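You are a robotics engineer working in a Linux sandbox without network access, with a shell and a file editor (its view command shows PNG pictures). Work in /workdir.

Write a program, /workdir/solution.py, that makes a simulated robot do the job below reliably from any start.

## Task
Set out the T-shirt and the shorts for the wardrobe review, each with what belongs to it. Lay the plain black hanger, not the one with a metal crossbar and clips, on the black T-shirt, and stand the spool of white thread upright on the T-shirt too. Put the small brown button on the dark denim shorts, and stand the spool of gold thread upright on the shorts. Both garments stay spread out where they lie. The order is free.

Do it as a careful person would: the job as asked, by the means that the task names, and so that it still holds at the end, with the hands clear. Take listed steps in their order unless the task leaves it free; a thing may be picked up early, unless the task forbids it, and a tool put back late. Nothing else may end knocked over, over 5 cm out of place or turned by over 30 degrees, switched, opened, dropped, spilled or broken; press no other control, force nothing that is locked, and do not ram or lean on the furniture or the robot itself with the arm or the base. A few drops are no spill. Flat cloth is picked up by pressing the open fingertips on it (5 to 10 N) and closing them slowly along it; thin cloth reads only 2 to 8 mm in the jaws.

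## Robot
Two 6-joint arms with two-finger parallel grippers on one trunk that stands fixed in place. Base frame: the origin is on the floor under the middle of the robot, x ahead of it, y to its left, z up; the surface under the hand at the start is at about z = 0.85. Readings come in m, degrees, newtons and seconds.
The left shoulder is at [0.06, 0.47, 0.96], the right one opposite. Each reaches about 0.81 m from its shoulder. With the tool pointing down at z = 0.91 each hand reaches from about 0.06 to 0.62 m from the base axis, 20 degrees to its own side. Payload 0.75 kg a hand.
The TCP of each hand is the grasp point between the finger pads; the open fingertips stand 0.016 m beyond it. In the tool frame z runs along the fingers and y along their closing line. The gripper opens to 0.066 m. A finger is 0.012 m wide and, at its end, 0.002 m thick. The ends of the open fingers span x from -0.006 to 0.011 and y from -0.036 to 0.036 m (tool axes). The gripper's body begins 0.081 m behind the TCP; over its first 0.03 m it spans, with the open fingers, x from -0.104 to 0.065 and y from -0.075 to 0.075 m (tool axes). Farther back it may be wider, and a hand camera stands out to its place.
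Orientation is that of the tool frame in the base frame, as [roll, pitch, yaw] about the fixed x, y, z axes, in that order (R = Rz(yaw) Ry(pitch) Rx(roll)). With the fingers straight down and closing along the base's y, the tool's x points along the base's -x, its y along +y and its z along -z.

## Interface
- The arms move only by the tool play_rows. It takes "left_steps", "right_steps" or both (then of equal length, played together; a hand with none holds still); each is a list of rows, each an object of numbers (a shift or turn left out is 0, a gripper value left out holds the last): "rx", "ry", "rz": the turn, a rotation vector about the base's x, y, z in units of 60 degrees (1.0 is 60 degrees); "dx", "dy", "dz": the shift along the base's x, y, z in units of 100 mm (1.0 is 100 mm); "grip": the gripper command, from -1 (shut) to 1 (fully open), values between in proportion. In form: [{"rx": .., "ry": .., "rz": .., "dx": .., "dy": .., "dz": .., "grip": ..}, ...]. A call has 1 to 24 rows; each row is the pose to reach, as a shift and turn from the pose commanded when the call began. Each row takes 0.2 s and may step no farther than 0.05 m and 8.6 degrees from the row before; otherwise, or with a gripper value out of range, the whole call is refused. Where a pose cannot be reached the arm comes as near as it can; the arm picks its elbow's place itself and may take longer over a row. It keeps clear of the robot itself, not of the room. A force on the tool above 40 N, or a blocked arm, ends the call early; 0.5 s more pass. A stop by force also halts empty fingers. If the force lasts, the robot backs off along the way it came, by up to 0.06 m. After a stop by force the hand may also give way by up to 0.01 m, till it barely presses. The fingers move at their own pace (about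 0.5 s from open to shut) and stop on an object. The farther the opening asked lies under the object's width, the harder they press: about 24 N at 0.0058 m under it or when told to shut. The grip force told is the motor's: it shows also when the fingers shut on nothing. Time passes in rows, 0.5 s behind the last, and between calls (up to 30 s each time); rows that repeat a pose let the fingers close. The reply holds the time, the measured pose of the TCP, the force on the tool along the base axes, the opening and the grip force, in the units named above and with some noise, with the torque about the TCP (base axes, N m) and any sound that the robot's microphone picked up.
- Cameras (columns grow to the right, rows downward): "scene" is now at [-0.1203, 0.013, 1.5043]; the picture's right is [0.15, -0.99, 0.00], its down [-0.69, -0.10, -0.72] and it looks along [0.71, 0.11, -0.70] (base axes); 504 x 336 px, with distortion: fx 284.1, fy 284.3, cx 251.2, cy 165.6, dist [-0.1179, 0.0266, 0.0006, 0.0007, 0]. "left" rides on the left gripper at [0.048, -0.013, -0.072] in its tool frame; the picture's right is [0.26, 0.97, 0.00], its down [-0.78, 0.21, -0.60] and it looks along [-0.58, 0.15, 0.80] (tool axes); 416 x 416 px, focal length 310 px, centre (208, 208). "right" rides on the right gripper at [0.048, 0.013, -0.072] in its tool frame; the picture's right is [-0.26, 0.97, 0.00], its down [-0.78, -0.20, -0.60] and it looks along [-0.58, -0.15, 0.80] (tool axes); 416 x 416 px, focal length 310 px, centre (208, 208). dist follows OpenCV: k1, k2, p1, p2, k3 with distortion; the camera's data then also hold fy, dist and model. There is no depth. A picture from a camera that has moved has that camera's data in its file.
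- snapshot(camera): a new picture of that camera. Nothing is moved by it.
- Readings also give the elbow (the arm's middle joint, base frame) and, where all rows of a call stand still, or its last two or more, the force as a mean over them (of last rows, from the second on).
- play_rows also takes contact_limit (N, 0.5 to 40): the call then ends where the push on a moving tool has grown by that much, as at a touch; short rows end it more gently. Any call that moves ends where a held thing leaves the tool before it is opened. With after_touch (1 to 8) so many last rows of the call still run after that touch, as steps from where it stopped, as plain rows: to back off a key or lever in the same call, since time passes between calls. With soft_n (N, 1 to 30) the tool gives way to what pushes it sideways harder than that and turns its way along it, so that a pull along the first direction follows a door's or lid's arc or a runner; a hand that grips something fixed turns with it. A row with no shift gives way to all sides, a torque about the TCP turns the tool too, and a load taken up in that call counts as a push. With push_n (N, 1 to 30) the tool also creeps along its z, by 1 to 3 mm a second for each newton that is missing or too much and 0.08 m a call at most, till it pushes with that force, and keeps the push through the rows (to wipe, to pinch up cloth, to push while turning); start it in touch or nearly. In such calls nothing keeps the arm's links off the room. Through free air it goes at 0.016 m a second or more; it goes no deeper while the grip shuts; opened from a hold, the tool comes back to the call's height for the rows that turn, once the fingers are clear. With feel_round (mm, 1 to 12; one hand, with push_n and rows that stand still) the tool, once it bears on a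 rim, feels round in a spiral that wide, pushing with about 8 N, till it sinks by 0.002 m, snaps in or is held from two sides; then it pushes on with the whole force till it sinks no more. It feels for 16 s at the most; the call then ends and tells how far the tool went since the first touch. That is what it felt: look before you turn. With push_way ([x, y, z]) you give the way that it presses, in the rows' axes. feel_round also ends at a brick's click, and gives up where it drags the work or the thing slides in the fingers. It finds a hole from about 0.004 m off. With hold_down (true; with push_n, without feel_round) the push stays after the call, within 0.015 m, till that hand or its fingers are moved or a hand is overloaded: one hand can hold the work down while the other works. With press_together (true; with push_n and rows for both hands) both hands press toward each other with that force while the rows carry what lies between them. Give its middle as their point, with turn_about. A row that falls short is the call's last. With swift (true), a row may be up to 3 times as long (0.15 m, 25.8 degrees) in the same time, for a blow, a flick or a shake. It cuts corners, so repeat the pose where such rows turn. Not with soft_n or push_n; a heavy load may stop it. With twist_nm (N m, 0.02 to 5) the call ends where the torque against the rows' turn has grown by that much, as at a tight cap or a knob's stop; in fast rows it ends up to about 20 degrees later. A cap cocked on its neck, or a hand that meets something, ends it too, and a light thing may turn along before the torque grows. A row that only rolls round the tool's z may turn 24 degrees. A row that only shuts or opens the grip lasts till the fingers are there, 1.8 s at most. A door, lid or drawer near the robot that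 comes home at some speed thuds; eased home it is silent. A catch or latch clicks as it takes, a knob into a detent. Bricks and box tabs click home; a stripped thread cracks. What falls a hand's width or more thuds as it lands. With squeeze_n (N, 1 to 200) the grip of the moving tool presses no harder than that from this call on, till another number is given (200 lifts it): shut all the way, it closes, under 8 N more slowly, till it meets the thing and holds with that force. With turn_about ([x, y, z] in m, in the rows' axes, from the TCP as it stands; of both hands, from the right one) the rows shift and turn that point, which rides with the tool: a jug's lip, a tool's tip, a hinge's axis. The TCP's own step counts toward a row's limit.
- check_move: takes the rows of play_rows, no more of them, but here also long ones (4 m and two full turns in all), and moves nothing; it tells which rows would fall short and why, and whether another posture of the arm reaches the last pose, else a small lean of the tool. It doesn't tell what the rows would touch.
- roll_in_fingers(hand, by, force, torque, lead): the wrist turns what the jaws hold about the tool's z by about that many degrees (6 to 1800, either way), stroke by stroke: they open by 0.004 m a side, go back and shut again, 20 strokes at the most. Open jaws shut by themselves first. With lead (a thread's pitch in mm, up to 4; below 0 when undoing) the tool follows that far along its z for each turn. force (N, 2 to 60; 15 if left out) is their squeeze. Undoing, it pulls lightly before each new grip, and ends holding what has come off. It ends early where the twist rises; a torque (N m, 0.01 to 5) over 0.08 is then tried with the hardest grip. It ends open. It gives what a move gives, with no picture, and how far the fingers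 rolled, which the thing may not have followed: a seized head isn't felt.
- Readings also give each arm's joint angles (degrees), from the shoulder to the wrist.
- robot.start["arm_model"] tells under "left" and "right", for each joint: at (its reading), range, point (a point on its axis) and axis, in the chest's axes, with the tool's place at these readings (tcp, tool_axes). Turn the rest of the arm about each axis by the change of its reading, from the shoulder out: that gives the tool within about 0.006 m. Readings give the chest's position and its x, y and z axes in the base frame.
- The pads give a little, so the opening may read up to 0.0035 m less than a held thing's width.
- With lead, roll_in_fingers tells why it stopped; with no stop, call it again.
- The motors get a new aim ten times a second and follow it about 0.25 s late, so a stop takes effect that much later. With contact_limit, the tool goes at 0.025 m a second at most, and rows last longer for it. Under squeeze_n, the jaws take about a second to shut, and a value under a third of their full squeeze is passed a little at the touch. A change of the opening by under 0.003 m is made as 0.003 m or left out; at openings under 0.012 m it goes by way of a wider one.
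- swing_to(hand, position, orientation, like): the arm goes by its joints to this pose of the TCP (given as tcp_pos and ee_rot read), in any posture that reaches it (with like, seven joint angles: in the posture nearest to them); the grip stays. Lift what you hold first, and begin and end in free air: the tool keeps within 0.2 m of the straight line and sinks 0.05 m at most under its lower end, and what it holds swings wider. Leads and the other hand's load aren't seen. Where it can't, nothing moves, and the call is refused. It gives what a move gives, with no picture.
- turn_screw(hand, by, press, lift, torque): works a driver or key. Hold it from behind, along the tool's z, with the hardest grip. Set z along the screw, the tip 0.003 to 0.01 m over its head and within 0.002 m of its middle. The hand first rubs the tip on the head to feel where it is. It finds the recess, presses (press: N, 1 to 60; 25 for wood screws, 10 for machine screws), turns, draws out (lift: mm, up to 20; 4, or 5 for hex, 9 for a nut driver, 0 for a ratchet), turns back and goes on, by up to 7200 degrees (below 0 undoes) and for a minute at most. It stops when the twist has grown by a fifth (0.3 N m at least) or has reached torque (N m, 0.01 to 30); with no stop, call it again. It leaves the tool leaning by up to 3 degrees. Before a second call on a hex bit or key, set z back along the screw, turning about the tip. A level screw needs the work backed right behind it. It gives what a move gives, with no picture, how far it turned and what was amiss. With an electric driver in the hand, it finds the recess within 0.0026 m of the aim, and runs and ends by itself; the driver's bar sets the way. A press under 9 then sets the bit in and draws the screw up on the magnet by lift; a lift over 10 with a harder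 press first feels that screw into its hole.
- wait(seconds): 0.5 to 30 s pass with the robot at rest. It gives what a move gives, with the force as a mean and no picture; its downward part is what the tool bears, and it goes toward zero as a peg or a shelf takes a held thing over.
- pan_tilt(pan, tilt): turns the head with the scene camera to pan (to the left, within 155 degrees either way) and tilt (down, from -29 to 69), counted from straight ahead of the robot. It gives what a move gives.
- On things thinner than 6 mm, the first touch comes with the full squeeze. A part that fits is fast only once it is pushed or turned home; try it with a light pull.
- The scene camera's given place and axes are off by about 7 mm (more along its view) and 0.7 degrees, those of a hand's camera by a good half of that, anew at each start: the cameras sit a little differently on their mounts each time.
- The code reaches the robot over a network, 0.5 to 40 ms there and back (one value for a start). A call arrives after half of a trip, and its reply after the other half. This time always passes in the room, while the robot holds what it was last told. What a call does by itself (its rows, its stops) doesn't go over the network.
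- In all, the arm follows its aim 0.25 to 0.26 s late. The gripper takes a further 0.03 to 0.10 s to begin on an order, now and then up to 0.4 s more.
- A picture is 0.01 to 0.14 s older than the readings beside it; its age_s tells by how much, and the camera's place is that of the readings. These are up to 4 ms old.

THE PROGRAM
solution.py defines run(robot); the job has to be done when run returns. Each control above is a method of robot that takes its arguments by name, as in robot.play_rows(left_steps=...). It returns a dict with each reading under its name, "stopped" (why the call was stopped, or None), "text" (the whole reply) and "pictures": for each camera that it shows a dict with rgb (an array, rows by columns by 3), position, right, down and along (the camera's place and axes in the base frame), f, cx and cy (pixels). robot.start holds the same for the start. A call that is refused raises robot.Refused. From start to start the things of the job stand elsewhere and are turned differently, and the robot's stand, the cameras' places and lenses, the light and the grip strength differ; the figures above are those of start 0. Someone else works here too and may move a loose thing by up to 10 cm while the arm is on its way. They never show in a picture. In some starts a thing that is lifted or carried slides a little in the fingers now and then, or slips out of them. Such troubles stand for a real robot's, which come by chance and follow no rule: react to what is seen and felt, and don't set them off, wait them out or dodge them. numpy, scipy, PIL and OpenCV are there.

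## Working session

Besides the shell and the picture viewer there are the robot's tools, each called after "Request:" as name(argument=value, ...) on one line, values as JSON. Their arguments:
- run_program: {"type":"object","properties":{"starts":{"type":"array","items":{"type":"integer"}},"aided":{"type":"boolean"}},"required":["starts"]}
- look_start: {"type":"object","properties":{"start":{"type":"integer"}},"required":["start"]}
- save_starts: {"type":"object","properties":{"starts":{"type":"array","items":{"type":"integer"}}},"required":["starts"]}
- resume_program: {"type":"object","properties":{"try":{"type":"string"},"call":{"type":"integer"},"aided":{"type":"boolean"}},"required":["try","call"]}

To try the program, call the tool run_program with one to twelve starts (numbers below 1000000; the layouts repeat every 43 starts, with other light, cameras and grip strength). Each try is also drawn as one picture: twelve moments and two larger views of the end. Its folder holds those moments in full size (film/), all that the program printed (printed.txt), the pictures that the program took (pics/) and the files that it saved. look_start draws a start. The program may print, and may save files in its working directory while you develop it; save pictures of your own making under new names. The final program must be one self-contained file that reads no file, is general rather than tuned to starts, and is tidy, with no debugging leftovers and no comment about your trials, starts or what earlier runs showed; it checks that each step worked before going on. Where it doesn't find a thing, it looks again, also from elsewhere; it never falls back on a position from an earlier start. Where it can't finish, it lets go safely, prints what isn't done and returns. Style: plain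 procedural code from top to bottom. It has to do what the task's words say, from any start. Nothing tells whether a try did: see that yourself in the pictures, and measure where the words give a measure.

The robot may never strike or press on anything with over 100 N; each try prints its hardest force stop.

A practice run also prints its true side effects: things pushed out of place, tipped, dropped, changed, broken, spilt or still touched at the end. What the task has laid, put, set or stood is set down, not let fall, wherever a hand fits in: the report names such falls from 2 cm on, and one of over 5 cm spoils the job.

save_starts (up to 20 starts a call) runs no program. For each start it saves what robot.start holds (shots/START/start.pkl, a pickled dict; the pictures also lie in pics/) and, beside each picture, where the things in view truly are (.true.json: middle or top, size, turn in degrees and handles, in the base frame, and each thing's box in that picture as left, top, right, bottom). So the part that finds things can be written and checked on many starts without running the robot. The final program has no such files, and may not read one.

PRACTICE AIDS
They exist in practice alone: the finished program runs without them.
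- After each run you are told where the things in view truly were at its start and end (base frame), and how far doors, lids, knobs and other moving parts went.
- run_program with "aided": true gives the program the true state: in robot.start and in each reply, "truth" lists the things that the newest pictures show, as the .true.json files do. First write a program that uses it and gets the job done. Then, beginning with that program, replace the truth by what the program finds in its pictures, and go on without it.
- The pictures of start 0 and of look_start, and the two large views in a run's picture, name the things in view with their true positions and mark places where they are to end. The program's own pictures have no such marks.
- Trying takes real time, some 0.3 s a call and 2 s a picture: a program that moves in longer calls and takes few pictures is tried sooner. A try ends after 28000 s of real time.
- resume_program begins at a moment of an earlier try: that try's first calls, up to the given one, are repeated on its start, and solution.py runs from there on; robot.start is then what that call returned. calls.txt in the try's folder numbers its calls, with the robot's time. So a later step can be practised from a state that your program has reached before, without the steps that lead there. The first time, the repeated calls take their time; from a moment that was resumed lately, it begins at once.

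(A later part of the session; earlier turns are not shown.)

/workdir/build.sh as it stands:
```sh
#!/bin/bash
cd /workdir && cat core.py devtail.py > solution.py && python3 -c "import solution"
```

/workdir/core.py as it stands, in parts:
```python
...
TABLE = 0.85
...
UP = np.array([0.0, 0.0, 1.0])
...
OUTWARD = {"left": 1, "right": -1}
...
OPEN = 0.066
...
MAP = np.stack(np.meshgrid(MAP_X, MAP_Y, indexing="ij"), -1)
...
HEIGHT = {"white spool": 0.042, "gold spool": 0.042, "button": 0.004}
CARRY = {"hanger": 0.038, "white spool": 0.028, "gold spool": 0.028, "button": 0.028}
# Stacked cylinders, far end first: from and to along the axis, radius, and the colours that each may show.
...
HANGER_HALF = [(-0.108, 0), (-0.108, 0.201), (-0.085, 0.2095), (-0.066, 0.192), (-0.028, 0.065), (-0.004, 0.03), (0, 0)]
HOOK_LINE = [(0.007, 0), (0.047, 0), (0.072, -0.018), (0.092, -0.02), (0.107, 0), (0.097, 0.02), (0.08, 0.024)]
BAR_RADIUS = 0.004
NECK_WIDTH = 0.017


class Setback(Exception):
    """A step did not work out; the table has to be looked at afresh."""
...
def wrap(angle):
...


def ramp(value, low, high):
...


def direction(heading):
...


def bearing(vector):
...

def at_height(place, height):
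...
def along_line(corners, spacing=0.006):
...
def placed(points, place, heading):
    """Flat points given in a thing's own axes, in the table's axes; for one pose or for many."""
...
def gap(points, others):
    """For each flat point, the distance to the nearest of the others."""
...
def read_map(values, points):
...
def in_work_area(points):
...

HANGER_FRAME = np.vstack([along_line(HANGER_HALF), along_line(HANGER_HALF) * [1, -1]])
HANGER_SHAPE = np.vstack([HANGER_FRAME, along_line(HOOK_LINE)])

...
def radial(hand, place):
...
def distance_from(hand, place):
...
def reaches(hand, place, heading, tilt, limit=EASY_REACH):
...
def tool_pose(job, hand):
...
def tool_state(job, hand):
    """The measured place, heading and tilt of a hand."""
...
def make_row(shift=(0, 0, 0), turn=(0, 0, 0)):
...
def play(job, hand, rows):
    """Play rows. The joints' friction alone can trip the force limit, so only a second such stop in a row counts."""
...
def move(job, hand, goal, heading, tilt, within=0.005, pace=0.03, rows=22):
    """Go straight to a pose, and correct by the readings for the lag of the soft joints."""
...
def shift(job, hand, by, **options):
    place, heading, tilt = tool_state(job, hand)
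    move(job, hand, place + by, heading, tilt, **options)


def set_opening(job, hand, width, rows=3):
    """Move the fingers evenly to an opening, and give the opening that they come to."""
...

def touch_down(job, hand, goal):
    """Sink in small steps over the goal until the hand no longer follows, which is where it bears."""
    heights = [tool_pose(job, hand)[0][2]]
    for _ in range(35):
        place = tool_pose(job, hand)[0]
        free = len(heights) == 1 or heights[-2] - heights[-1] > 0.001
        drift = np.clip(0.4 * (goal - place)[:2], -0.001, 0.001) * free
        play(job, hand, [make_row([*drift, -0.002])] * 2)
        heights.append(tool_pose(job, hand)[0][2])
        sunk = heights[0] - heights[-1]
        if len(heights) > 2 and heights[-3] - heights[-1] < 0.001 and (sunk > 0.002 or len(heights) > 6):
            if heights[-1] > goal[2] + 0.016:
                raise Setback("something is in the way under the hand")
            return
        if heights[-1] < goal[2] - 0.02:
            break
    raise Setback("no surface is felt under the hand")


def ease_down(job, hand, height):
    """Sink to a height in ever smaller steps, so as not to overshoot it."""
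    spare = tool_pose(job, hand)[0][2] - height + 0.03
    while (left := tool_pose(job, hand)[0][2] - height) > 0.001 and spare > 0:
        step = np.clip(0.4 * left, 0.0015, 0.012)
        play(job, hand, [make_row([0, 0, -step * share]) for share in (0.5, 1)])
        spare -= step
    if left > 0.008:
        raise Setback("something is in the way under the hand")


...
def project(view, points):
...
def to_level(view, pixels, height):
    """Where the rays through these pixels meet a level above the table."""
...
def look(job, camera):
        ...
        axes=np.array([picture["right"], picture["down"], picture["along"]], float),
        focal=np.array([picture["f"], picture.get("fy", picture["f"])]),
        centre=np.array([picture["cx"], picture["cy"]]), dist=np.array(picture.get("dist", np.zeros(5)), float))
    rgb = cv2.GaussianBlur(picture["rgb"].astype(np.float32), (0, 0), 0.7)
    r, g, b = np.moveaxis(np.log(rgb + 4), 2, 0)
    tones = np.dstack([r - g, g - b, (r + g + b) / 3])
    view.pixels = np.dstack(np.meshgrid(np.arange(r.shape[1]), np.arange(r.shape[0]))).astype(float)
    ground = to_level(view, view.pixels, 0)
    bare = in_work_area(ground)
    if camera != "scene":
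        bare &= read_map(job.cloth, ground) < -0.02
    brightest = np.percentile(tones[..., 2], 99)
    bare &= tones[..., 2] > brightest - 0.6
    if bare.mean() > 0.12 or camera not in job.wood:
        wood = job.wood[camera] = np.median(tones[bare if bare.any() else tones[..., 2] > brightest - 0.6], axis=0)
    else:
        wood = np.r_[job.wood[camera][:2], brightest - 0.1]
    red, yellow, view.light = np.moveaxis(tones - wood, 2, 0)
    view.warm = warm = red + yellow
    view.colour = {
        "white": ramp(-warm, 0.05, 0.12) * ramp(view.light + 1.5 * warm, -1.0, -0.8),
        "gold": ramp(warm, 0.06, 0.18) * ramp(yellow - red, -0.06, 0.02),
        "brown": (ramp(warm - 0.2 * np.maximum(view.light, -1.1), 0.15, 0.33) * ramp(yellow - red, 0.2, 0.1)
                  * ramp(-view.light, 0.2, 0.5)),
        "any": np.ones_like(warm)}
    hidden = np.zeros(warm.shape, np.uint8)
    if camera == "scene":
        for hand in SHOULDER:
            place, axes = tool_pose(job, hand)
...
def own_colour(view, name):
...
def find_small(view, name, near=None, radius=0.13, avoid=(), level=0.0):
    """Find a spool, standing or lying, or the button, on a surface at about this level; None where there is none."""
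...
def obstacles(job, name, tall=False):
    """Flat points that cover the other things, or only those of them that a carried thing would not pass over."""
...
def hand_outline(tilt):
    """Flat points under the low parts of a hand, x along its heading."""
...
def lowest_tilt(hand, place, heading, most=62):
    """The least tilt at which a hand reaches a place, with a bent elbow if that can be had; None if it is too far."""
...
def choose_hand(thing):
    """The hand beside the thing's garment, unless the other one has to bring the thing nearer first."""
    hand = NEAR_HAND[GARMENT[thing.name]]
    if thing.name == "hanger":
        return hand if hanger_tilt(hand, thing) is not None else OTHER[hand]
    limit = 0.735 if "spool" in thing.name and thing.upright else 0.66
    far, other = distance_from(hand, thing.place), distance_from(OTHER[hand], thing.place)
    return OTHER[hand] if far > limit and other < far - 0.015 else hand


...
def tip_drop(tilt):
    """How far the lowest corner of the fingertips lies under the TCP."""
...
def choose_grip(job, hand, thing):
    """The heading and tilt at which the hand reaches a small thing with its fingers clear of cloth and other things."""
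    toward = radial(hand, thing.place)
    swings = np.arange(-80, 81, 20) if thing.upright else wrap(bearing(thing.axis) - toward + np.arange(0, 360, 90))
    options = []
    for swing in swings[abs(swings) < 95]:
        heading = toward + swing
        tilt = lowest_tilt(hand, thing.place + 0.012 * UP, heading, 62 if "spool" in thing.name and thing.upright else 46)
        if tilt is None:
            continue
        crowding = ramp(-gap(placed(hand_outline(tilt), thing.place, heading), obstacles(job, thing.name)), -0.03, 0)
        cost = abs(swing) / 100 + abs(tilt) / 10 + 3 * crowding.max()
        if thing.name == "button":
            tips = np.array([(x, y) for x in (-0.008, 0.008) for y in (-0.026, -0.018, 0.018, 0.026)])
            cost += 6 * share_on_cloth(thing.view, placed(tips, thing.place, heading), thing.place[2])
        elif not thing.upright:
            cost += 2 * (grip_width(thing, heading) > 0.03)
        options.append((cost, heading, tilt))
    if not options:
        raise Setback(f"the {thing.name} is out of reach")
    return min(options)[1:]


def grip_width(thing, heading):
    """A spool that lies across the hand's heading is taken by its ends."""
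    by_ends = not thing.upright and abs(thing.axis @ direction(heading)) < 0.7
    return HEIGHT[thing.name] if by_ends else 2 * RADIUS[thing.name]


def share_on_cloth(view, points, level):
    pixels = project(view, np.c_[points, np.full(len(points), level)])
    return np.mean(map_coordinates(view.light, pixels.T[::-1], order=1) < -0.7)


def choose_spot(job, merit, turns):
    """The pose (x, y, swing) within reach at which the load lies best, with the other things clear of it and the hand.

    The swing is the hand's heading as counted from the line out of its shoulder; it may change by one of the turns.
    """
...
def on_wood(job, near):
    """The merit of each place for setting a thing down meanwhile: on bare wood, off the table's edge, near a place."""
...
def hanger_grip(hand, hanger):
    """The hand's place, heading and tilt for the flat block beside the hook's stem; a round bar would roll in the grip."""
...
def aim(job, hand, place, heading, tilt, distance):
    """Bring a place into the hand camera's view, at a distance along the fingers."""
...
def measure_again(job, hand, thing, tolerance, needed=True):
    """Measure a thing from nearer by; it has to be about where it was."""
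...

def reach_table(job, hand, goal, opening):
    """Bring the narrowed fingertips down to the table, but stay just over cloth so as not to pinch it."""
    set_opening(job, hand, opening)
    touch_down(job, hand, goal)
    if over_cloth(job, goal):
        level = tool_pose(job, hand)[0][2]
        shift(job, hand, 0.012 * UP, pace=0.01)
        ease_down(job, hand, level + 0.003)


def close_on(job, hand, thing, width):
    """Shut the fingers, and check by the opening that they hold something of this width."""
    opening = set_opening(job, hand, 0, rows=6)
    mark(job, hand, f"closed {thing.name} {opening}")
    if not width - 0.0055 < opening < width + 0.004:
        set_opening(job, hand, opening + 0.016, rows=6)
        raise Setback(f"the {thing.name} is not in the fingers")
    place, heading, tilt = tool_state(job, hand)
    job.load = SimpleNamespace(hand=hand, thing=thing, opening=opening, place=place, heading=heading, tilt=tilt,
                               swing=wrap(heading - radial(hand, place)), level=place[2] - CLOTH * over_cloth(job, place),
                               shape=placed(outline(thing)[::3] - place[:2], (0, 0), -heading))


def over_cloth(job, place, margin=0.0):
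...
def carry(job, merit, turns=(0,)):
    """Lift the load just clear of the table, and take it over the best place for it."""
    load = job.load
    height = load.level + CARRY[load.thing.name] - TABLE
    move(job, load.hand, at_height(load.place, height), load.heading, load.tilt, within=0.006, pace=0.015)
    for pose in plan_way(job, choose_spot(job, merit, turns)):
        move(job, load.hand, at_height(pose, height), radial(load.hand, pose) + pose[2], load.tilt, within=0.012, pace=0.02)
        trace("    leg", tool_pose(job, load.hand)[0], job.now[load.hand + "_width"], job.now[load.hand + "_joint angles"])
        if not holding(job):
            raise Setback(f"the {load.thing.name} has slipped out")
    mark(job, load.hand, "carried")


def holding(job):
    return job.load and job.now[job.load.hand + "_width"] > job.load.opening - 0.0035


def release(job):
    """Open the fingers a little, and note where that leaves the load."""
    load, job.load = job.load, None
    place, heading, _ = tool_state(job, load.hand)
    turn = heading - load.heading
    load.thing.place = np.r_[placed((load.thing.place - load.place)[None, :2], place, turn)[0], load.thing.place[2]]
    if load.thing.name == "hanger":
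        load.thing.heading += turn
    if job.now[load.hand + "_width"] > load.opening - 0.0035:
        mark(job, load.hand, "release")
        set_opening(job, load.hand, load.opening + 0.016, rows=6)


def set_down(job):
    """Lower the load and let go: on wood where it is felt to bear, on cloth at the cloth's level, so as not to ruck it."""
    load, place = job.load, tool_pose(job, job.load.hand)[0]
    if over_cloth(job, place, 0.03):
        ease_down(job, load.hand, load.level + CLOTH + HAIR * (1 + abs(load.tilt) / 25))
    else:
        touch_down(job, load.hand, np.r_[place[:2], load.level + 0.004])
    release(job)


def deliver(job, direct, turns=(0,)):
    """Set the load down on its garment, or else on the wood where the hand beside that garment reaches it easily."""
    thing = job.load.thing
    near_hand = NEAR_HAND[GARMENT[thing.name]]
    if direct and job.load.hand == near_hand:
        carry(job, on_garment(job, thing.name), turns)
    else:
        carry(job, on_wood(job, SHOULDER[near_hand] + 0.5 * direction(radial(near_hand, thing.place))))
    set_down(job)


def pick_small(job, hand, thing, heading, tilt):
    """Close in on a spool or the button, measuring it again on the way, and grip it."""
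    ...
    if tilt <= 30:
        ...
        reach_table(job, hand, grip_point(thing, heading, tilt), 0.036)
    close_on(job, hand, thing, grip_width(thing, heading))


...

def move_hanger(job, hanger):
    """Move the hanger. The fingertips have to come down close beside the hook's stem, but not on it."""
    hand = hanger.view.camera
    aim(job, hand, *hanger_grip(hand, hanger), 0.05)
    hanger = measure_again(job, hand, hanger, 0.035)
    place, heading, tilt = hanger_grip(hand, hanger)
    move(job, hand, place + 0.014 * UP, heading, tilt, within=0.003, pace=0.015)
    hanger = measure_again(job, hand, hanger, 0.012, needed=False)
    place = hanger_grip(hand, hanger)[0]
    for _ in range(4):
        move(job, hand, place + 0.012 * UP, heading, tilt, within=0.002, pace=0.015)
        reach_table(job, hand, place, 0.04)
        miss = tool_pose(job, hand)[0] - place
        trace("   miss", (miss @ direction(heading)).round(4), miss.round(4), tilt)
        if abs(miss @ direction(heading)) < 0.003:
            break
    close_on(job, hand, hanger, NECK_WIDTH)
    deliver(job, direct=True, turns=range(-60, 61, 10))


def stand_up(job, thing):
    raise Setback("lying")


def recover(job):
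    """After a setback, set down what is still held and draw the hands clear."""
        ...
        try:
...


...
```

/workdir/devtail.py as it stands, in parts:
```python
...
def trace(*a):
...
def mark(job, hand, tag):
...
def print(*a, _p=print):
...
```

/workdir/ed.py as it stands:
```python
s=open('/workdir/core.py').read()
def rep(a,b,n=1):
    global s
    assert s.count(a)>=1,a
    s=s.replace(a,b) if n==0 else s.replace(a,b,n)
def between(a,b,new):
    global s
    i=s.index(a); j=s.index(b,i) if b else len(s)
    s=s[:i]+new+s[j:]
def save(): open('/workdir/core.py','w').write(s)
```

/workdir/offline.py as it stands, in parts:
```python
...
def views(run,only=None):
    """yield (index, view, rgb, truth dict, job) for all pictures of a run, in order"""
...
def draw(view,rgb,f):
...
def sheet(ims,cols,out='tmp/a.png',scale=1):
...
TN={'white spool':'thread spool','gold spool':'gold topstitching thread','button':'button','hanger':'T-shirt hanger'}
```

```bash
cd /workdir && cat > /tmp/e6.py <<'EOF'
import sys; sys.path.insert(0,'/workdir')
from ed import *
rep("HANGER_FRAME = np.vstack([along_line(HANGER_HALF), along_line(HANGER_HALF) * [1, -1]])\nHANGER_SHAPE = np.vstack([HANGER_FRAME, along_line(HOOK_LINE)])",
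    "HANGER_FRAME = np.vstack([along_line(HANGER_HALF), along_line(HANGER_HALF) * [1, -1], along_line(HOOK_LINE[:2])])\nHANGER_SHAPE = np.vstack([HANGER_FRAME, along_line(HOOK_LINE[1:])])")
rep("HOOK_LINE = [(0.007, 0),","HOOK_LINE = [(0.012, 0),")
between("def reach_table(","def close_on",'''def reach_table(job, hand, goal, opening):
    """Bring the narrowed fingertips down to the table, and give its level as felt. They stay just over cloth."""
    set_opening(job, hand, opening)
    touch_down(job, hand, goal)
    place, _, tilt = tool_state(job, hand)
    if over_cloth(job, goal):
        shift(job, hand, 0.012 * UP, pace=0.01)
        ease_down(job, hand, place[2] + 0.003)
    return place[2] - tip_drop(tilt) - TABLE


''')
between("def move_hanger(job, hanger):","def stand_up",'''def move_hanger(job, hanger):
    """Move the hanger. The fingertips come down well short of the hook's stem, and then slide up to it."""
    hand = hanger.view.camera
    aim(job, hand, *hanger_grip(hand, hanger), 0.05)
    hanger = measure_again(job, hand, hanger, 0.035)
    place, heading, tilt = hanger_grip(hand, hanger)
    short = place - 0.011 * direction(heading)
    move(job, hand, short + 0.014 * UP, heading, tilt, within=0.003, pace=0.015)
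    hanger.level = reach_table(job, hand, short, 0.046)
    hanger = measure_again(job, hand, hanger, 0.015, needed=False)
    place = np.r_[hanger_grip(hand, hanger)[0][:2], tool_pose(job, hand)[0][2]]
    move(job, hand, place, heading, tilt, within=0.002, pace=0.005)
    trace("   miss", (tool_pose(job, hand)[0] - place).round(4), tilt)
    close_on(job, hand, hanger, NECK_WIDTH)
    deliver(job, direct=True, turns=range(-60, 61, 10))


''')
save()
EOF
python3 /tmp/e6.py && ./build.sh; grep -n "white" runs/014_start3/trace.txt | head -3 | cut -c1-60; awk '/seen white/{f=1} f' runs/014_start3/trace.txt | sed 's/  */ /g; s/[()]//g' | head -24 | cut -c1-150; echo; awk '/seen white/{f=1} f' runs/014_start8/trace.txt | sed 's/  */ /g; s/[()]//g' | grep -v PRINT| head -48 | cut -c1-130
```

```text
1:[9] survey {'hanger': (([ 0.368, -0.062,  0.854]), (1.0), 
30:[149]   seen white spool (([ 0.7048, -0.1114,  0.8803]), 
31:[151]   seen white spool (([0.7244, 0.0078, 0.872 ]), ([0
[149] seen white spool [ 0.7048, -0.1114, 0.8803], [-0.05, -0. , 1. ], 0.95 1.0
[151] seen white spool [0.7244, 0.0078, 0.872 ], [0., 1., 0.], 0.99 1.0
[151] PRINT Setback with the white spool: the white spool is not where it was
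[156] seen white spool [ 0.6591, -0.0762, 0.8793], [-0.03, 0.01, 1. ], 0.97 1.0
[161] seen white spool [ 0.6578, -0.0824, 0.8753], [-0.03, 0.03, 1. ], 0.95 1.0
[165] MARK closed white spool 0.0241 [ 0.6571 -0.0813 0.8876] [[ -0.1, -0.7, -16.6], 0, [0.85, 0.892]]
[169] leg [ 0.6448 -0.1113 0.92 ] 0.0241 [25.7, 44.9, 0.0, 62.2, 43.0, 30.8, -55.4]
[170] leg [ 0.6342 -0.1481 0.9189] 0.0241 [23.0, 39.2, 0.0, 73.2, 50.5, 27.7, -64.2]
[171] MARK carried [ 0.6342 -0.1481 0.9189] [[ 0.8, 0.1, -15.9], 1, [0.882, 0.924]]
[178] PRINT Setback with the white spool: something is in the way under the hand
[184] PRINT While getting clear: something is in the way under the hand
[185] MARK release [ 0.6357 -0.1482 0.9184] [[ 1.3, 1.2, -15.4], 3, [0.881, 0.925]]
[191] seen white spool [ 0.6911, -0.0661, 0.8729], [ 0.98, -0.19, -0.01], 0.93 1.0
[191] PRINT Setback with the white spool: lying
[194] seen white spool [ 0.6871, -0.0669, 0.8745], [ 0.98, -0.18, -0.03], 0.95 1.0
[194] PRINT Setback with the white spool: lying
[195] seen white spool [ 0.6847, -0.0684, 0.876 ], [ 0.99, -0.13, -0.06], 0.95 1.0
[195] PRINT Setback with the white spool: lying
[196] seen white spool [ 0.6856, -0.0681, 0.8755], [ 0.99, -0.14, -0.05], 0.95 1.0
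[196] PRINT Setback with the white spool: lying
[197] seen white spool [ 0.6853, -0.0681, 0.8756], [ 0.99, -0.15, -0.04], 0.95 1.0
[197] PRINT Setback with the white spool: lying
[202] seen gold spool [0.3824, 0.3927, 0.8732], [-0.08, 0.01, 1. ], 0.88 0.81
[204] seen gold spool [0.3814, 0.3941, 0.8726], [-0.02, 0.02, 1. ], 0.91 0.96

[171] seen white spool [0.6421, 0.0634, 0.8738], [0.06, 0.09, 0.99], 0.92 0.99
[173] seen white spool [0.6572, 0.065 , 0.8723], [0.01, 0.11, 0.99], 0.79 0.99
[177] MARK closed white spool 0.0191 [0.6588 0.0642 0.8825] [[-21.8, -3.2, -11.5], 1, [0.85, 0.893]]
[184] seen white spool [0.6432, 0.0675, 0.8747], [0.04, 0.11, 0.99], 0.92 0.99
[187] seen white spool [0.6584, 0.0672, 0.8711], [0. , 0.13, 0.99], 0.81 0.99
[190] MARK closed white spool 0.0191 [0.6585 0.064 0.8802] [[-21.5, -2. , -9.2], 1, [0.85, 0.893]]
[197] seen white spool [0.6436, 0.0687, 0.875 ], [0.03, 0.1 , 0.99], 0.92 0.99
[200] seen white spool [0.6585, 0.0687, 0.8711], [0.03, 0.1 , 0.99], 0.79 0.99
[204] MARK closed white spool 0.0191 [0.6621 0.067 0.882 ] [[-22.1, -3. , -11. ], 2, [0.85, 0.893]]
[211] seen white spool [0.6468, 0.0712, 0.8746], [0.05, 0.09, 0.99], 0.92 0.99
[214] seen white spool [0.6601, 0.0709, 0.8717], [-0. , 0.12, 0.99], 0.8 0.99
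[218] MARK closed white spool 0.0198 [0.6612 0.0708 0.8761] [[-20.2, -4.8, -5.1], 1, [0.85, 0.893]]
[225] seen white spool [0.6473, 0.0735, 0.8751], [0.03, 0.1 , 0.99], 0.91 0.99
[228] seen white spool [0.656 , 0.0758, 0.8728], [0.01, 0.13, 0.99], 0.79 0.99
[232] MARK closed white spool 0.0215 [0.657 0.075 0.8822] [[-15. , -8. , -11.2], 1, [0.85, 0.893]]
[236] leg [0.5903 0.0396 0.9146] 0.0215 [38.9, 44.5, 0.0, 60.0, 1.2, 31.0, -1.8]
[237] leg [0.5229 0.005 0.9137] 0.0215 [45.0, 38.6, 0.0, 71.1, 0.9, 25.8, -1.6]
[238] leg [ 0.4516 -0.0312 0.9127] 0.0215 [51.8, 34.9, 0.0, 77.8, 1.3, 23.3, -1.5]
[239] leg [ 0.3871 -0.0653 0.911 ] 0.0215 [58.4, 33.4, 0.0, 81.1, 1.6, 21.3, -2.0]
[240] leg [ 0.3173 -0.0998 0.9113] 0.0215 [65.6, 32.9, 0.0, 82.0, 0.6, 20.6, -1.2]
[242] leg [ 0.249 -0.1355 0.9099] 0.0215 [72.5, 34.8, 0.0, 78.6, 1.4, 22.5, -1.8]
[243] MARK carried [ 0.249 -0.1355 0.9099] [[-15. , 1.5, -13.9], 1, [0.875, 0.918]]
[262] MARK release [ 0.2496 -0.1384 0.8849] [[-16.6, 2.4, -13.9], 1, [0.85, 0.893]]
[272] seen white spool [ 0.2396, -0.1418, 0.8751], [-0.01, 0.01, 1. ], 0.97 1.0
[274] seen white spool [ 0.2383, -0.1392, 0.8722], [-0.01, 0.02, 1. ], 0.97 1.0
[276] seen white spool [ 0.238 , -0.1374, 0.8704], [-0.01, 0.01, 1. ], 0.97 1.0
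[280] MARK closed white spool 0.0251 [ 0.2377 -0.1361 0.8788] [[-4.7, 0.1, -7.8], 0, [0.85, 0.892]]
[283] leg [ 0.2886 -0.1838 0.9132] 0.0251 [51.3, 7.2, 0.0, 109.9, 0.1, 62.1, 0.4]
[284] leg [ 0.3364 -0.2355 0.9085] 0.0244 [40.4, 7.1, 0.0, 111.1, -0.3, 61.2, 1.2]
[285] leg [ 0.3839 -0.292 0.9108] 0.0244 [28.7, 8.2, 0.0, 109.2, 0.1, 62.1, 0.6]
[286] leg [ 0.4358 -0.3384 0.9066] 0.0244 [19.3, 13.8, 0.0, 102.1, 0.0, 64.4, 0.8]
[287] leg [ 0.4809 -0.3862 0.9065] 0.0244 [11.3, 18.9, 0.0, 94.3, 0.0, 66.8, 0.8]
[288] leg [ 0.5286 -0.4359 0.906 ] 0.0244 [4.2, 26.4, 0.0, 82.3, 0.0, 71.5, 0.6]
[289] leg [ 0.5743 -0.4845 0.9061] 0.0244 [-1.6, 35.4, 0.0, 66.9, 0.1, 77.9, 0.6]
[290] MARK carried [ 0.5743 -0.4845 0.9061] [[-3.3, -0.5, -9.1], 0, [0.876, 0.918]]
[297] MARK release [ 0.577 -0.4853 0.8857] [[-3. , -0.7, -8.7], 0, [0.856, 0.898]]
[303] seen white spool [ 0.5723, -0.4884, 0.881 ], [-0.01, 0.02, 1. ], 0.96 1.0
[306] seen gold spool [0.2694, 0.3038, 0.8753], [-0.03, 0.12, 0.99], 0.88 0.99
[308] seen gold spool [0.2703, 0.3136, 0.8716], [0.05, 0.08, 1. ], 0.91 0.99
[310] seen gold spool [0.2749, 0.3189, 0.8702], [0.05, 0.07, 1. ], 0.93 0.99
[313] MARK closed gold spool 0.0254 [0.2737 0.3204 0.878 ] [[ 6.3, 2.6, -7. ], 0, [0.85, 0.892]]
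[316] leg [0.3311 0.341 0.9132] 0.0254 [25.5, -4.3, 0.0, 124.5, -0.1, 58.6, -3.5]
[317] leg [0.3849 0.3618 0.9047] 0.0254 [18.5, 4.6, 0.0, 115.5, -0.1, 60.2, -3.1]
[318] leg [0.4435 0.3851 0.9056] 0.0254 [12.6, 13.1, 0.0, 103.3, -0.1, 64.2, -3.3]
[319] leg [0.4973 0.4089 0.9064] 0.0254 [7.9, 21.1, 0.0, 90.9, 0.1, 68.0, -4.0]
[320] leg [0.5543 0.4289 0.9037] 0.0254 [4.8, 31.9, 0.0, 73.6, -0.1, 75.2, -3.8]
[321] leg [0.6099 0.4511 0.9051] 0.0254 [2.0, 44.5, 0.0, 50.8, 0.0, 85.1, -3.6]
[322] MARK carried [0.6099 0.4511 0.9051] [[ 0.1, -1.1, -5.1], 2, [0.878, 0.921]]
```

```bash
cd /workdir && cat > t12.py <<'EOF'
import offline as O, core as C, numpy as np, cv2, sys, re
ims=[]
for a in sys.argv[2:]:
  run,idx=a.split(':'); idx=list(map(int,idx.split(','))); near=None; name=sys.argv[1]
  for i,v,rgb,T,job in O.views(run):
    if i>max(idx): break
    if i not in idx: continue
    true=np.array(T[O.TN[name]]['centre']) if O.TN[name] in T else None
    f=C.find_small(v,name,true if near is None else near.place,level=0 if near is None else near.level); near=f or near
    print(run,i,true,f and (f.place.round(4),f.axis.round(2),round(f.score,2)))
    ims.append(O.draw(v,rgb,f)); ims.append(np.where(v.hidden,0.3,C.own_colour(v,name)))
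O.sheet(ims,4,scale=0.75)
EOF
python3 t12.py "white spool" 014_start3:148,150 014_start8:170,172
```

```text
014_start3 148 [ 0.702 -0.116  0.871] (array([ 0.7051, -0.1111,  0.8801]), array([-0.04, -0.  ,  1.  ]), np.float64(0.95))
014_start3 150 [ 0.657 -0.082  0.871] (array([0.7274, 0.0081, 0.8682]), array([-0.72,  0.7 ,  0.07]), np.float64(0.97))
014_start8 170 [0.635 0.058 0.871] (array([0.6408, 0.064 , 0.8744]), array([0.03, 0.11, 0.99]), np.float64(0.92))
014_start8 172 [0.635 0.058 0.871] (array([0.6561, 0.0655, 0.8725]), array([0.01, 0.11, 0.99]), np.float64(0.79))
```

View /workdir/tmp/a.png

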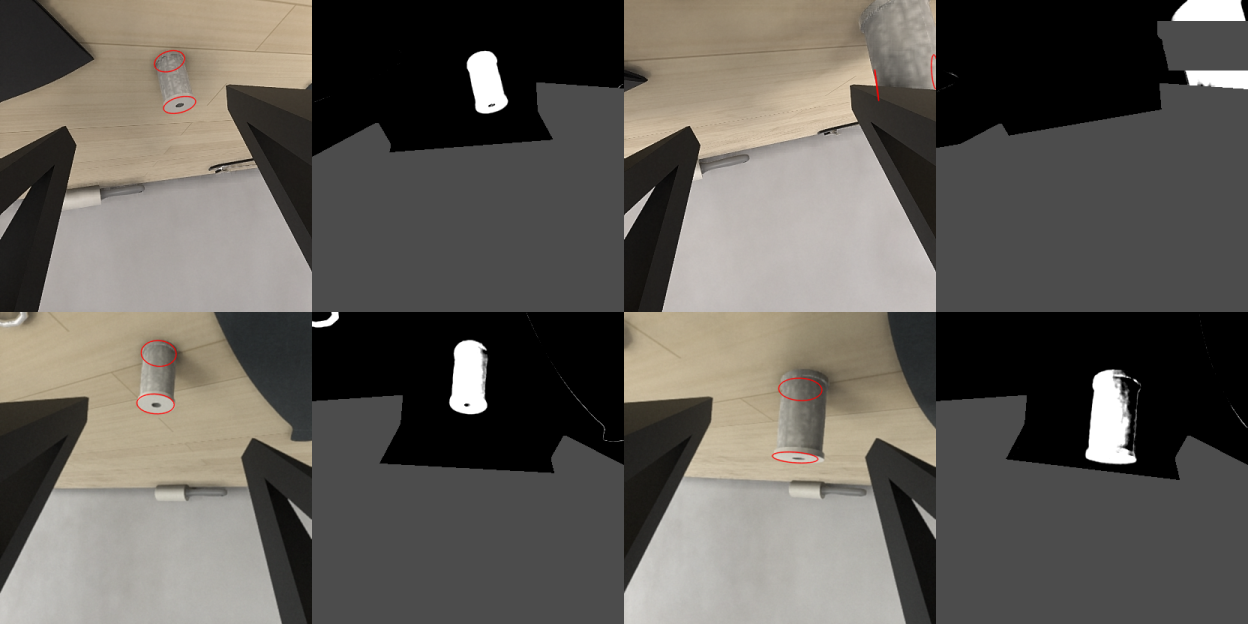

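```bash
cd /workdir && cat > t13.py <<'EOF'
import offline as O, core as C, numpy as np, cv2, sys
np.set_printoptions(linewidth=200,precision=2,suppress=True)
for i,v,rgb,T,job in O.views('014_start8'):
    if i==172:
        for r in (95,130,170):
            print(r,'warm',v.warm[r,196:300:6]); print('  light',v.light[r,196:300:6])
        print('cloth',v.warm[60,380],v.light[60,380], job.wood)
        O.sheet([rgb[50:230,170:320],C.ramp(v.warm,-.4,.2)[50:230,170:320],C.ramp(v.light,-2,.3)[50:230,170:320]],3,scale=2.2); break
EOF
python3 t13.py; cat t5.py | head -40
```

```text
95 warm [ 0.02  0.02 -0.07 -0.18 -0.16 -0.15 -0.14 -0.14 -0.13 -0.15 -0.14 -0.13 -0.16  0.02  0.04  0.04  0.05  0.04]
  light [-0.12 -0.18 -0.15 -0.17 -0.27 -0.35 -0.51 -0.61 -0.64 -0.75 -0.83 -1.   -0.71 -0.78 -0.68 -0.52 -0.44 -0.4 ]
130 warm [ 0.03  0.03 -0.13 -0.17 -0.16 -0.15 -0.14 -0.14 -0.15 -0.15 -0.14 -0.14 -0.04  0.03  0.03  0.04  0.04  0.04]
  light [-0.06 -0.09  0.01 -0.07 -0.11 -0.24 -0.34 -0.4  -0.43 -0.62 -0.75 -0.84 -0.55 -0.21 -0.24 -0.28 -0.31 -0.33]
170 warm [-0.02 -0.04 -0.17 -0.16 -0.16 -0.15 -0.15 -0.14 -0.14 -0.13 -0.16 -0.14 -0.03 -0.02 -0.02 -0.02 -0.02 -0.02]
  light [ 0.06  0.05  0.08 -0.05 -0.01 -0.16 -0.17 -0.43 -0.53 -0.58 -0.73 -0.81  0.05  0.04  0.03  0.03  0.02  0.03]
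cloth -0.3259573 -1.3393466 {'scene': array([-0.07,  0.09,  5.16], dtype=float32), 'right': array([0.09, 0.18, 5.08], dtype=float32), 'left': array([0.08, 0.17, 5.14], dtype=float32)}
from offline import *
import sys
for run in ('009_start1','009_start2','009_start8','009_start10'):
    tr={int(l[1:l.index(']')])-1:l for l in open(f'runs/{run}/trace.txt') if 'seen' in l or 'hanger laid' in l}
    prev=None; sc=[]
    for i,v,rgb,T,job in views(run):
        if v.camera=='scene':
            f=C.find_hanger(C.from_above(v,v.lines),v.position); print(run,i,'scene',f and (f.place.round(3),round(f.heading),round(f.score,2)))
        if i not in tr: continue
        n=next(n for n in TN if n in tr[i])
        if n=='hanger':
            t=T[TN[n]]; hd=t['yaw']+90; near=NS(place=np.array(t['centre'])-.108*C.direction(hd),heading=hd)
            f=C.find_hanger(C.from_above(v,v.lines),v.position,near); g=C.find_hanger(C.from_above(v,v.lines),v.position)
            print('  ',i,n,*[f and (((f.place-near.place)*1000).round(),round(C.wrap(f.heading-hd),1),round(f.score,2)) for f in (f,g)])
        elif n=='white spool':
            t=np.array(T[TN[n]]['centre']); f=C.find_small(v,n,t)
            print('  ',i,n,f and (((f.place-t)*1000).round(1),f.axis.round(2),round(f.score,2)))
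```

View /workdir/tmp/a.png

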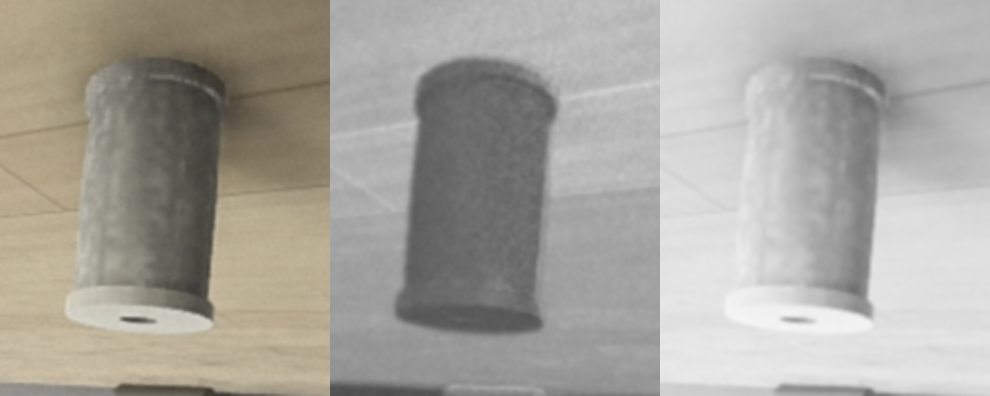

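```bash
cd /workdir && cat > t14.py <<'EOF'
import offline as O, core as C, numpy as np, cv2, sys
from multiprocessing import Pool
def one(run):
    cl=[];sp=[]
    for i,v,rgb,T,job in O.views(run):
        if v.camera=='scene': continue
        g=C.to_level(v,v.pixels,0.003); q=v.light+1.5*v.warm
        on=(C.read_map(job.cloth,g)>0.04)&~v.hidden&(np.linalg.norm(g-v.position,axis=-1)<0.3)
        if on.sum()>8000: cl.append((np.percentile(q[on],80),np.percentile(v.light[on],80),np.median(v.warm[on])))
        if 'thread spool' in T:
            t=np.array(T['thread spool']['centre'])
            if np.linalg.norm(t-v.position)<0.17:
                u=C.project(v,t); m=(np.linalg.norm(v.pixels-u,axis=-1)<90)&~v.hidden&(v.warm<-0.08)&(C.read_map(job.cloth,g)<-0.03)
                if m.sum()>2000: sp.append((np.percentile(q[m],3),np.percentile(v.light[m],3),np.median(v.warm[m])))
    return run,np.max(cl,0).round(2) if cl else None,np.min(sp,0).round(2) if sp else None
with Pool(8) as p:
    for r in p.map(one,['005_start4','005_start7','005_start11','008_start0','009_start1','009_start2','010_start10','010_start3','010_start5','010_start6','010_start8']): print(*r)
EOF
nproc; time python3 t14.py
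```

```text
2multiprocessing.pool.RemoteTraceback: 
"""
Traceback (most recent call last):
  File "/workdir/t14.py", line 5, in one
    for i,v,rgb,T,job in O.views(run):
                         ~~~~~~~^^^^^
  File "/workdir/offline.py", line 15, in views
    for i,(n,kw,r) in enumerate(L):
          ^^^^^^^^
ValueError: not enough values to unpack (expected 3, got 2)
"""

The above exception was the direct cause of the following exception:

Traceback (most recent call last):
  File "/workdir/t14.py", line 17, in <module>
    for r in p.map(one,['005_start4','005_start7','005_start11','008_start0','009_start1','009_start2','010_start10','010_start3','010_start5','010_start6','010_start8']): print(*r)
             ~~~~~^^^^^^^^^^^^^^^^^^^^^^^^^^^^^^^^^^^^^^^^^^^^^^^^^^^^^^^^^^^^^^^^^^^^^^^^^^^^^^^^^^^^^^^^^^^^^^^^^^^^^^^^^^^^^^^^^^^^^^^^^^^^^^^^^^^^^^^^^^^^^^^^^^^^^^^^
ValueError: not enough values to unpack (expected 3, got 2)

real	0m12.663s
user	0m22.375s
sys	0m2.119s
```

```bash
cd /workdir && sed -i "s/'005_start4','005_start7','005_start11',//; s/Pool(8)/Pool(2)/" t14.py && time python3 t14.py 2>&1 | tail -9
```

```text
008_start0 None None
009_start1 [-0.53 -0.03 -0.34] [-0.59 -0.38 -0.16]
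009_start2 [-0.62 -0.29 -0.23] [-0.92 -0.74 -0.17]
010_start10 [-0.69 -0.27 -0.26] [-0.83 -0.57 -0.18]
010_start3 [-0.7  -0.39 -0.21] [-0.59 -0.41 -0.16]
010_start5 [-0.84 -0.45 -0.26] [-1.41 -1.16 -0.2 ]
010_start6 [0.07 0.02 0.01] [-1.07 -0.81 -0.18]
010_start8 [-0.77 -0.38 -0.26] [-1.21 -0.98 -0.2 ]
real	0m12.899s
user	0m21.703s
sys	0m1.341s
```

```bash
cd /workdir && cat > /tmp/e7.py <<'EOF'
import sys; sys.path.insert(0,'/workdir')
from ed import *
between("def touch_down(","def ease_down",'''def touch_down(job, hand, goal):
    """Sink in small steps over the goal until the hand no longer follows, which is where it bears."""
    heights = [tool_pose(job, hand)[0][2]]
    while heights[-1] > goal[2] - 0.02:
        place = tool_pose(job, hand)[0]
        idle = np.sum(np.array(heights) < heights[-1] + 0.0012) - 1
        if idle > 12 or len(heights) > 60:
            raise Setback("something is in the way under the hand")
        if idle >= 3 and heights[-1] < min(heights[0] - 0.002, goal[2] + 0.016):
            return
        drift = np.clip(0.4 * (goal - place)[:2], -0.001, 0.001) * (idle == 0)
        play(job, hand, [make_row([*drift, -0.002])] * 2)
        heights.append(tool_pose(job, hand)[0][2])
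    raise Setback("no surface is felt under the hand")


''')
rep('''    bare = in_work_area(ground)
    if camera != "scene":
        bare &= read_map(job.cloth, ground) < -0.02
    brightest = np.percentile(tones[..., 2], 99)
    bare &= tones[..., 2] > brightest - 0.6
''','''    uncovered = camera != "scene" and read_map(job.cloth, ground) < -0.02
    brightest = np.percentile(tones[..., 2], 99)
    bare = (in_work_area(ground) if camera == "scene" else uncovered) & (tones[..., 2] > brightest - 0.6)
''')
rep('ramp(view.light + 1.5 * warm, -1.0, -0.8)','ramp(view.light + 1.5 * warm + 0.45 * uncovered, -1.0, -0.8)')
between("    swings = np.arange(-80, 81, 20) if thing.upright","def share_on_cloth",'''    options = []
    for swing in range(-80, 81, 10):
        heading = toward + swing
        tilt = lowest_tilt(hand, thing.place + 0.012 * UP, heading, 62 if is_tall(thing) else 52)
        if tilt is None:
            continue
        cost = abs(swing) / 100 + abs(tilt) / 10 + 3 * crowding(job, thing, heading, tilt)
        if thing.name == "button":
            tips = np.array([(x, y) for x in (-0.008, 0.008) for y in (-0.026, -0.018, 0.018, 0.026)])
            cost += 6 * share_on_cloth(thing.view, placed(tips, thing.place, heading), thing.place[2])
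        elif not thing.upright:
            askew = abs(axis_from(thing, heading))
            cost += min(askew, 100 - askew) / 10
        options.append((cost, heading, tilt))
    if not options:
        raise Setback(f"the {thing.name} is out of reach")
    return min(options)[1:]


def is_tall(thing):
    return "spool" in thing.name and thing.upright


def crowding(job, thing, heading, tilt):
    """From 0 to 1, how near the other things come to a hand that takes this one."""
    return ramp(-gap(placed(hand_outline(tilt), thing.place, heading), obstacles(job, thing.name)).min(), -0.03, 0)


def axis_from(thing, heading):
    """The angle from a heading to the axis of a lying spool, between -90 and 90 degrees."""
    return wrap(2 * (bearing(thing.axis) - heading)) / 2


''')
rep('limit = 0.735 if "spool" in thing.name and thing.upright else 0.66','limit = 0.735 if is_tall(thing) else 0.66')
between("def close_on(","    place, heading, tilt = tool_state(job, hand)\n    job.load",'''def close_on(job, hand, thing):
    """Shut the fingers, and check by the opening that they hold the thing."""
    opening = set_opening(job, hand, 0, rows=6)
    mark(job, hand, f"closed {thing.name} {opening}")
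    least, most = OPENINGS[thing.name if thing.upright else "lying spool"]
    if not least < opening < most:
        set_opening(job, hand, min(opening + 0.016, OPEN), rows=6)
        raise Setback(f"the {thing.name} is not in the fingers")
''')
rep("NECK_WIDTH = 0.017\n","")
rep('CARRY = {"hanger"','OPENINGS = {"hanger": (0.012, 0.02), "white spool": (0.0205, 0.03), "gold spool": (0.0205, 0.03),\n            "lying spool": (0.018, 0.05), "button": (0.0155, 0.025)}\nCARRY = {"hanger"')
rep("close_on(job, hand, thing, grip_width(thing, heading))","close_on(job, hand, thing)")
rep("close_on(job, hand, hanger, NECK_WIDTH)","close_on(job, hand, hanger)")
rep('''        if not holding(job):
            raise Setback(f"the {load.thing.name} has slipped out")''','''        if job.now[load.hand + "_width"] < load.opening - 0.005:
            raise Setback(f"the {load.thing.name} has slipped")''')
rep('''    return job.load and job.now[job.load.hand + "_width"] > job.load.opening - 0.0035''','''    return job.load and job.now[job.load.hand + "_width"] > 0.002''')
between("def release(job):","def set_down",'''def release(job):
    """Open the fingers a little, and note where that leaves the load."""
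    load, held = job.load, holding(job)
    place, heading, _ = tool_state(job, load.hand)
    turn = heading - load.heading
    load.thing.place = np.r_[placed((load.thing.place - load.place)[None, :2], place, turn)[0], load.thing.place[2]]
    if load.thing.name == "hanger":
        load.thing.heading += turn
    job.load = None
    if held:
        mark(job, load.hand, "release")
        set_opening(job, load.hand, min(load.opening + 0.016, OPEN), rows=6)


''')
rep("SHOULDER[near_hand] + 0.5 * direction","SHOULDER[near_hand] + 0.59 * direction")
between("def stand_up(job, thing):","def recover",'''def stand_up(job, spool):
    """Grip a lying spool with the hand leaning back, and tip the hand forward by a right angle.

    For that it has to lie on the wood, near the shoulder and pointing at it; if it does not, it is laid so instead.
    """
    hand = spool.view.camera
    swing = axis_from(spool, radial(hand, spool.place))
    heading = radial(hand, spool.place) + swing
    if (abs(swing) < 30 and reaches(hand, spool.place, heading, -35) and not over_cloth(job, spool.place, 0.02)
            and not crowding(job, spool, heading, -35)):
        pick_small(job, hand, spool, heading, -35)
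        for tilt in (-35, 55):
            move(job, hand, at_height(spool.place, 0.06), heading, tilt, within=0.01, pace=0.015)
            trace("    tip", tool_pose(job, hand)[0], job.now[hand + "_joint angles"])
        job.load.tilt, job.load.level = 55, job.load.level + 0.007
        carry(job, on_wood(job, spool.place))
    else:
        heading, tilt = choose_grip(job, hand, spool)
        pick_small(job, hand, spool, heading, tilt)
        if tilt > 30:
            return deliver(job, direct=False)
        by_ends = job.load.opening > 0.036
        merit = on_wood(job, np.array([0.34, 0.16 * OUTWARD[hand]])) - (distance_from(hand, MAP) > 0.43)
        carry(job, merit, turns=[by_ends * np.copysign(80, job.load.swing) - job.load.swing])
    set_down(job)


''')
save()
EOF
python3 /tmp/e7.py && ./build.sh
```

```text
(no output)
```

Request:
run_program(starts=[1,3,5,8], aided=true)

```text
start 1: the program ran to its end; ended at 270 s after 219 calls; force stops 0; side effects: none; picture: runs/015_start1/film.png
truly, at the start (base frame, m): T-shirt hanger middle [0.466, -0.01, 0.854], turned -90.0 degrees; black T-shirt middle [0.548, -0.47, 0.852], its own corners (two of the hem, then the upper outer ends) [[0.26, -0.235, 0.852], [0.26, -0.705, 0.852], [0.727, -0.78, 0.851], [0.728, -0.161, 0.851]], the middle of its top edge [0.812, -0.47, 0.852], 100% lying open; thread spool middle [0.658, -0.055, 0.871], turned -38.0 degrees; button middle [0.418, 0.287, 0.852], turned -98.0 degrees; denim shorts middle [0.649, 0.35, 0.853], its own corners (two of the hem, then the upper outer ends) [[0.463, 0.613, 0.852], [0.463, 0.087, 0.852], [0.837, 0.151, 0.855], [0.837, 0.547, 0.859]], the middle of its top edge [0.838, 0.35, 0.852], 100% lying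 open; gold topstitching thread middle [0.259, 0.459, 0.871], turned 5.0 degrees
truly, at the end (base frame, m): T-shirt hanger middle [0.568, -0.483, 0.858], turned -151.0 degrees; black T-shirt middle [0.547, -0.469, 0.852], its own corners (two of the hem, then the upper outer ends) [[0.259, -0.235, 0.852], [0.26, -0.703, 0.852], [0.726, -0.778, 0.851], [0.727, -0.161, 0.851]], the middle of its top edge [0.811, -0.469, 0.852], 100% lying open; thread spool middle [0.379, -0.325, 0.875], turned -51.0 degrees; button middle [0.567, 0.251, 0.857], turned -94.0 degrees; denim shorts middle [0.649, 0.35, 0.853], its own corners (two of the hem, then the upper outer ends) [[0.463, 0.613, 0.852], [0.463, 0.086, 0.852], [0.837, 0.15, 0.853], [0.837, 0.549, 0.857]], the middle of its top edge [0.838, 0.35, 0.852], 100% lying open; gold topstitching thread middle [0.608, 0.429, 0.876], turned 6.0 degrees
Done. x1

start 3: the program ran to its end; ended at 373 s after 313 calls; force stops 1, the hardest at 40 N; side effects: none; picture: runs/015_start3/film.png
truly, at the start (base frame, m): T-shirt hanger middle [0.466, -0.06, 0.854], turned -90.0 degrees; black T-shirt middle [0.548, -0.52, 0.852], its own corners (two of the hem, then the upper outer ends) [[0.26, -0.285, 0.852], [0.26, -0.755, 0.852], [0.728, -0.83, 0.851], [0.728, -0.211, 0.851]], the middle of its top edge [0.812, -0.52, 0.852], 100% lying open; thread spool middle [0.702, -0.116, 0.871], turned -119.0 degrees; button middle [0.298, 0.391, 0.852], turned -5.0 degrees; denim shorts middle [0.649, 0.3, 0.853], its own corners (two of the hem, then the upper outer ends) [[0.463, 0.563, 0.852], [0.463, 0.037, 0.852], [0.837, 0.101, 0.855], [0.837, 0.498, 0.859]], the middle of its top edge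 [0.837, 0.3, 0.852], 100% lying open; gold topstitching thread middle [0.378, 0.396, 0.871], turned 100.0 degrees
truly, at the end (base frame, m): T-shirt hanger middle [0.595, -0.561, 0.858], turned -144.0 degrees; black T-shirt middle [0.548, -0.52, 0.852], its own corners (two of the hem, then the upper outer ends) [[0.26, -0.285, 0.852], [0.26, -0.755, 0.852], [0.728, -0.83, 0.851], [0.728, -0.211, 0.851]], the middle of its top edge [0.812, -0.52, 0.852], 100% lying open; thread spool middle [0.428, -0.425, 0.875], turned -139.0 degrees; button middle [0.548, 0.212, 0.857], turned -14.0 degrees; denim shorts middle [0.649, 0.3, 0.853], its own corners (two of the hem, then the upper outer ends) [[0.463, 0.564, 0.852], [0.463, 0.037, 0.852], [0.837, 0.1, 0.853], [0.837, 0.499, 0.857]], the middle of its top edge [0.837, 0.3, 0.852], 100% lying open; gold topstitching thread middle [0.609, 0.404, 0.876], turned 105.0 degrees
hanger: stopped in row 4 (right hand): held thing left tool; commanded pose is now measured one x2 | hanger: stopped in row 3 (right hand): held thing left tool; commanded pose is now measured one x1 | Done. x1

start 5: the program ran to its end; ended at 283 s after 214 calls; force stops 1, the hardest at 44 N; side effects: none; picture: runs/015_start5/film.png
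truly, at the start (base frame, m): T-shirt hanger middle [0.466, -0.01, 0.854], turned -90.0 degrees; black T-shirt middle [0.548, -0.47, 0.852], its own corners (two of the hem, then the upper outer ends) [[0.26, -0.235, 0.852], [0.26, -0.705, 0.852], [0.728, -0.78, 0.851], [0.728, -0.161, 0.851]], the middle of its top edge [0.812, -0.47, 0.852], 100% lying open; thread spool middle [0.641, 0.046, 0.871], turned 17.0 degrees; button middle [0.296, 0.465, 0.852], turned 106.0 degrees; denim shorts middle [0.649, 0.35, 0.853], its own corners (two of the hem, then the upper outer ends) [[0.463, 0.613, 0.852], [0.463, 0.087, 0.852], [0.837, 0.151, 0.855], [0.837, 0.548, 0.859]], the middle of its top edge [0.837, 0.35, 0.852], 100% lying open; gold topstitching thread middle [0.441, 0.348, 0.871], turned -77.0 degrees
truly, at the end (base frame, m): T-shirt hanger middle [0.59, -0.522, 0.858], turned -145.0 degrees; black T-shirt middle [0.548, -0.47, 0.852], its own corners (two of the hem, then the upper outer ends) [[0.26, -0.235, 0.852], [0.26, -0.705, 0.852], [0.728, -0.78, 0.851], [0.728, -0.161, 0.851]], the middle of its top edge [0.812, -0.47, 0.852], 100% lying open; thread spool middle [0.442, -0.38, 0.875], turned -37.0 degrees; button middle [0.561, 0.248, 0.857], turned 84.0 degrees; denim shorts middle [0.649, 0.35, 0.853], its own corners (two of the hem, then the upper outer ends) [[0.463, 0.614, 0.852], [0.463, 0.087, 0.852], [0.837, 0.15, 0.853], [0.837, 0.549, 0.857]], the middle of its top edge [0.837, 0.35, 0.852], 100% lying open; gold topstitching thread middle [0.614, 0.44, 0.876], turned -61.0 degrees
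white spool: white spool is not seen where it was x1 | Done. x1

start 8: the program ran to its end; ended at 331 s after 254 calls; force stops 0; side effects: none; picture: runs/015_start8/film.png
truly, at the start (base frame, m): T-shirt hanger middle [0.466, -0.01, 0.854], turned -90.0 degrees; black T-shirt middle [0.548, -0.47, 0.852], its own corners (two of the hem, then the upper outer ends) [[0.26, -0.235, 0.852], [0.26, -0.705, 0.852], [0.728, -0.78, 0.851], [0.728, -0.161, 0.851]], the middle of its top edge [0.812, -0.47, 0.852], 100% lying open; thread spool middle [0.635, 0.058, 0.871], turned 75.0 degrees; button middle [0.409, 0.386, 0.852], turned -48.0 degrees; denim shorts middle [0.649, 0.35, 0.853], its own corners (two of the hem, then the upper outer ends) [[0.463, 0.613, 0.852], [0.463, 0.087, 0.852], [0.837, 0.151, 0.855], [0.837, 0.548, 0.859]], the middle of its top edge [0.837, 0.35, 0.852], 100% lying open; gold topstitching thread middle [0.28, 0.323, 0.871], turned -5.0 degrees
truly, at the end (base frame, m): T-shirt hanger middle [0.601, -0.527, 0.858], turned -146.0 degrees; black T-shirt middle [0.547, -0.468, 0.852], its own corners (two of the hem, then the upper outer ends) [[0.259, -0.235, 0.852], [0.261, -0.703, 0.852], [0.726, -0.778, 0.851], [0.728, -0.161, 0.851]], the middle of its top edge [0.81, -0.468, 0.852], 100% lying open; thread spool middle [0.443, -0.375, 0.875], turned 30.0 degrees; button middle [0.572, 0.248, 0.857], turned -53.0 degrees; denim shorts middle [0.649, 0.35, 0.853], its own corners (two of the hem, then the upper outer ends) [[0.463, 0.614, 0.852], [0.463, 0.086, 0.852], [0.837, 0.15, 0.853], [0.837, 0.549, 0.857]], the middle of its top edge [0.837, 0.35, 0.852], 100% lying open; gold topstitching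 thread middle [0.611, 0.451, 0.876], turned 31.0 degrees
hanger: stopped in row 6 (right hand): held thing left tool; commanded pose is now measured one x1 | Done. x1
```

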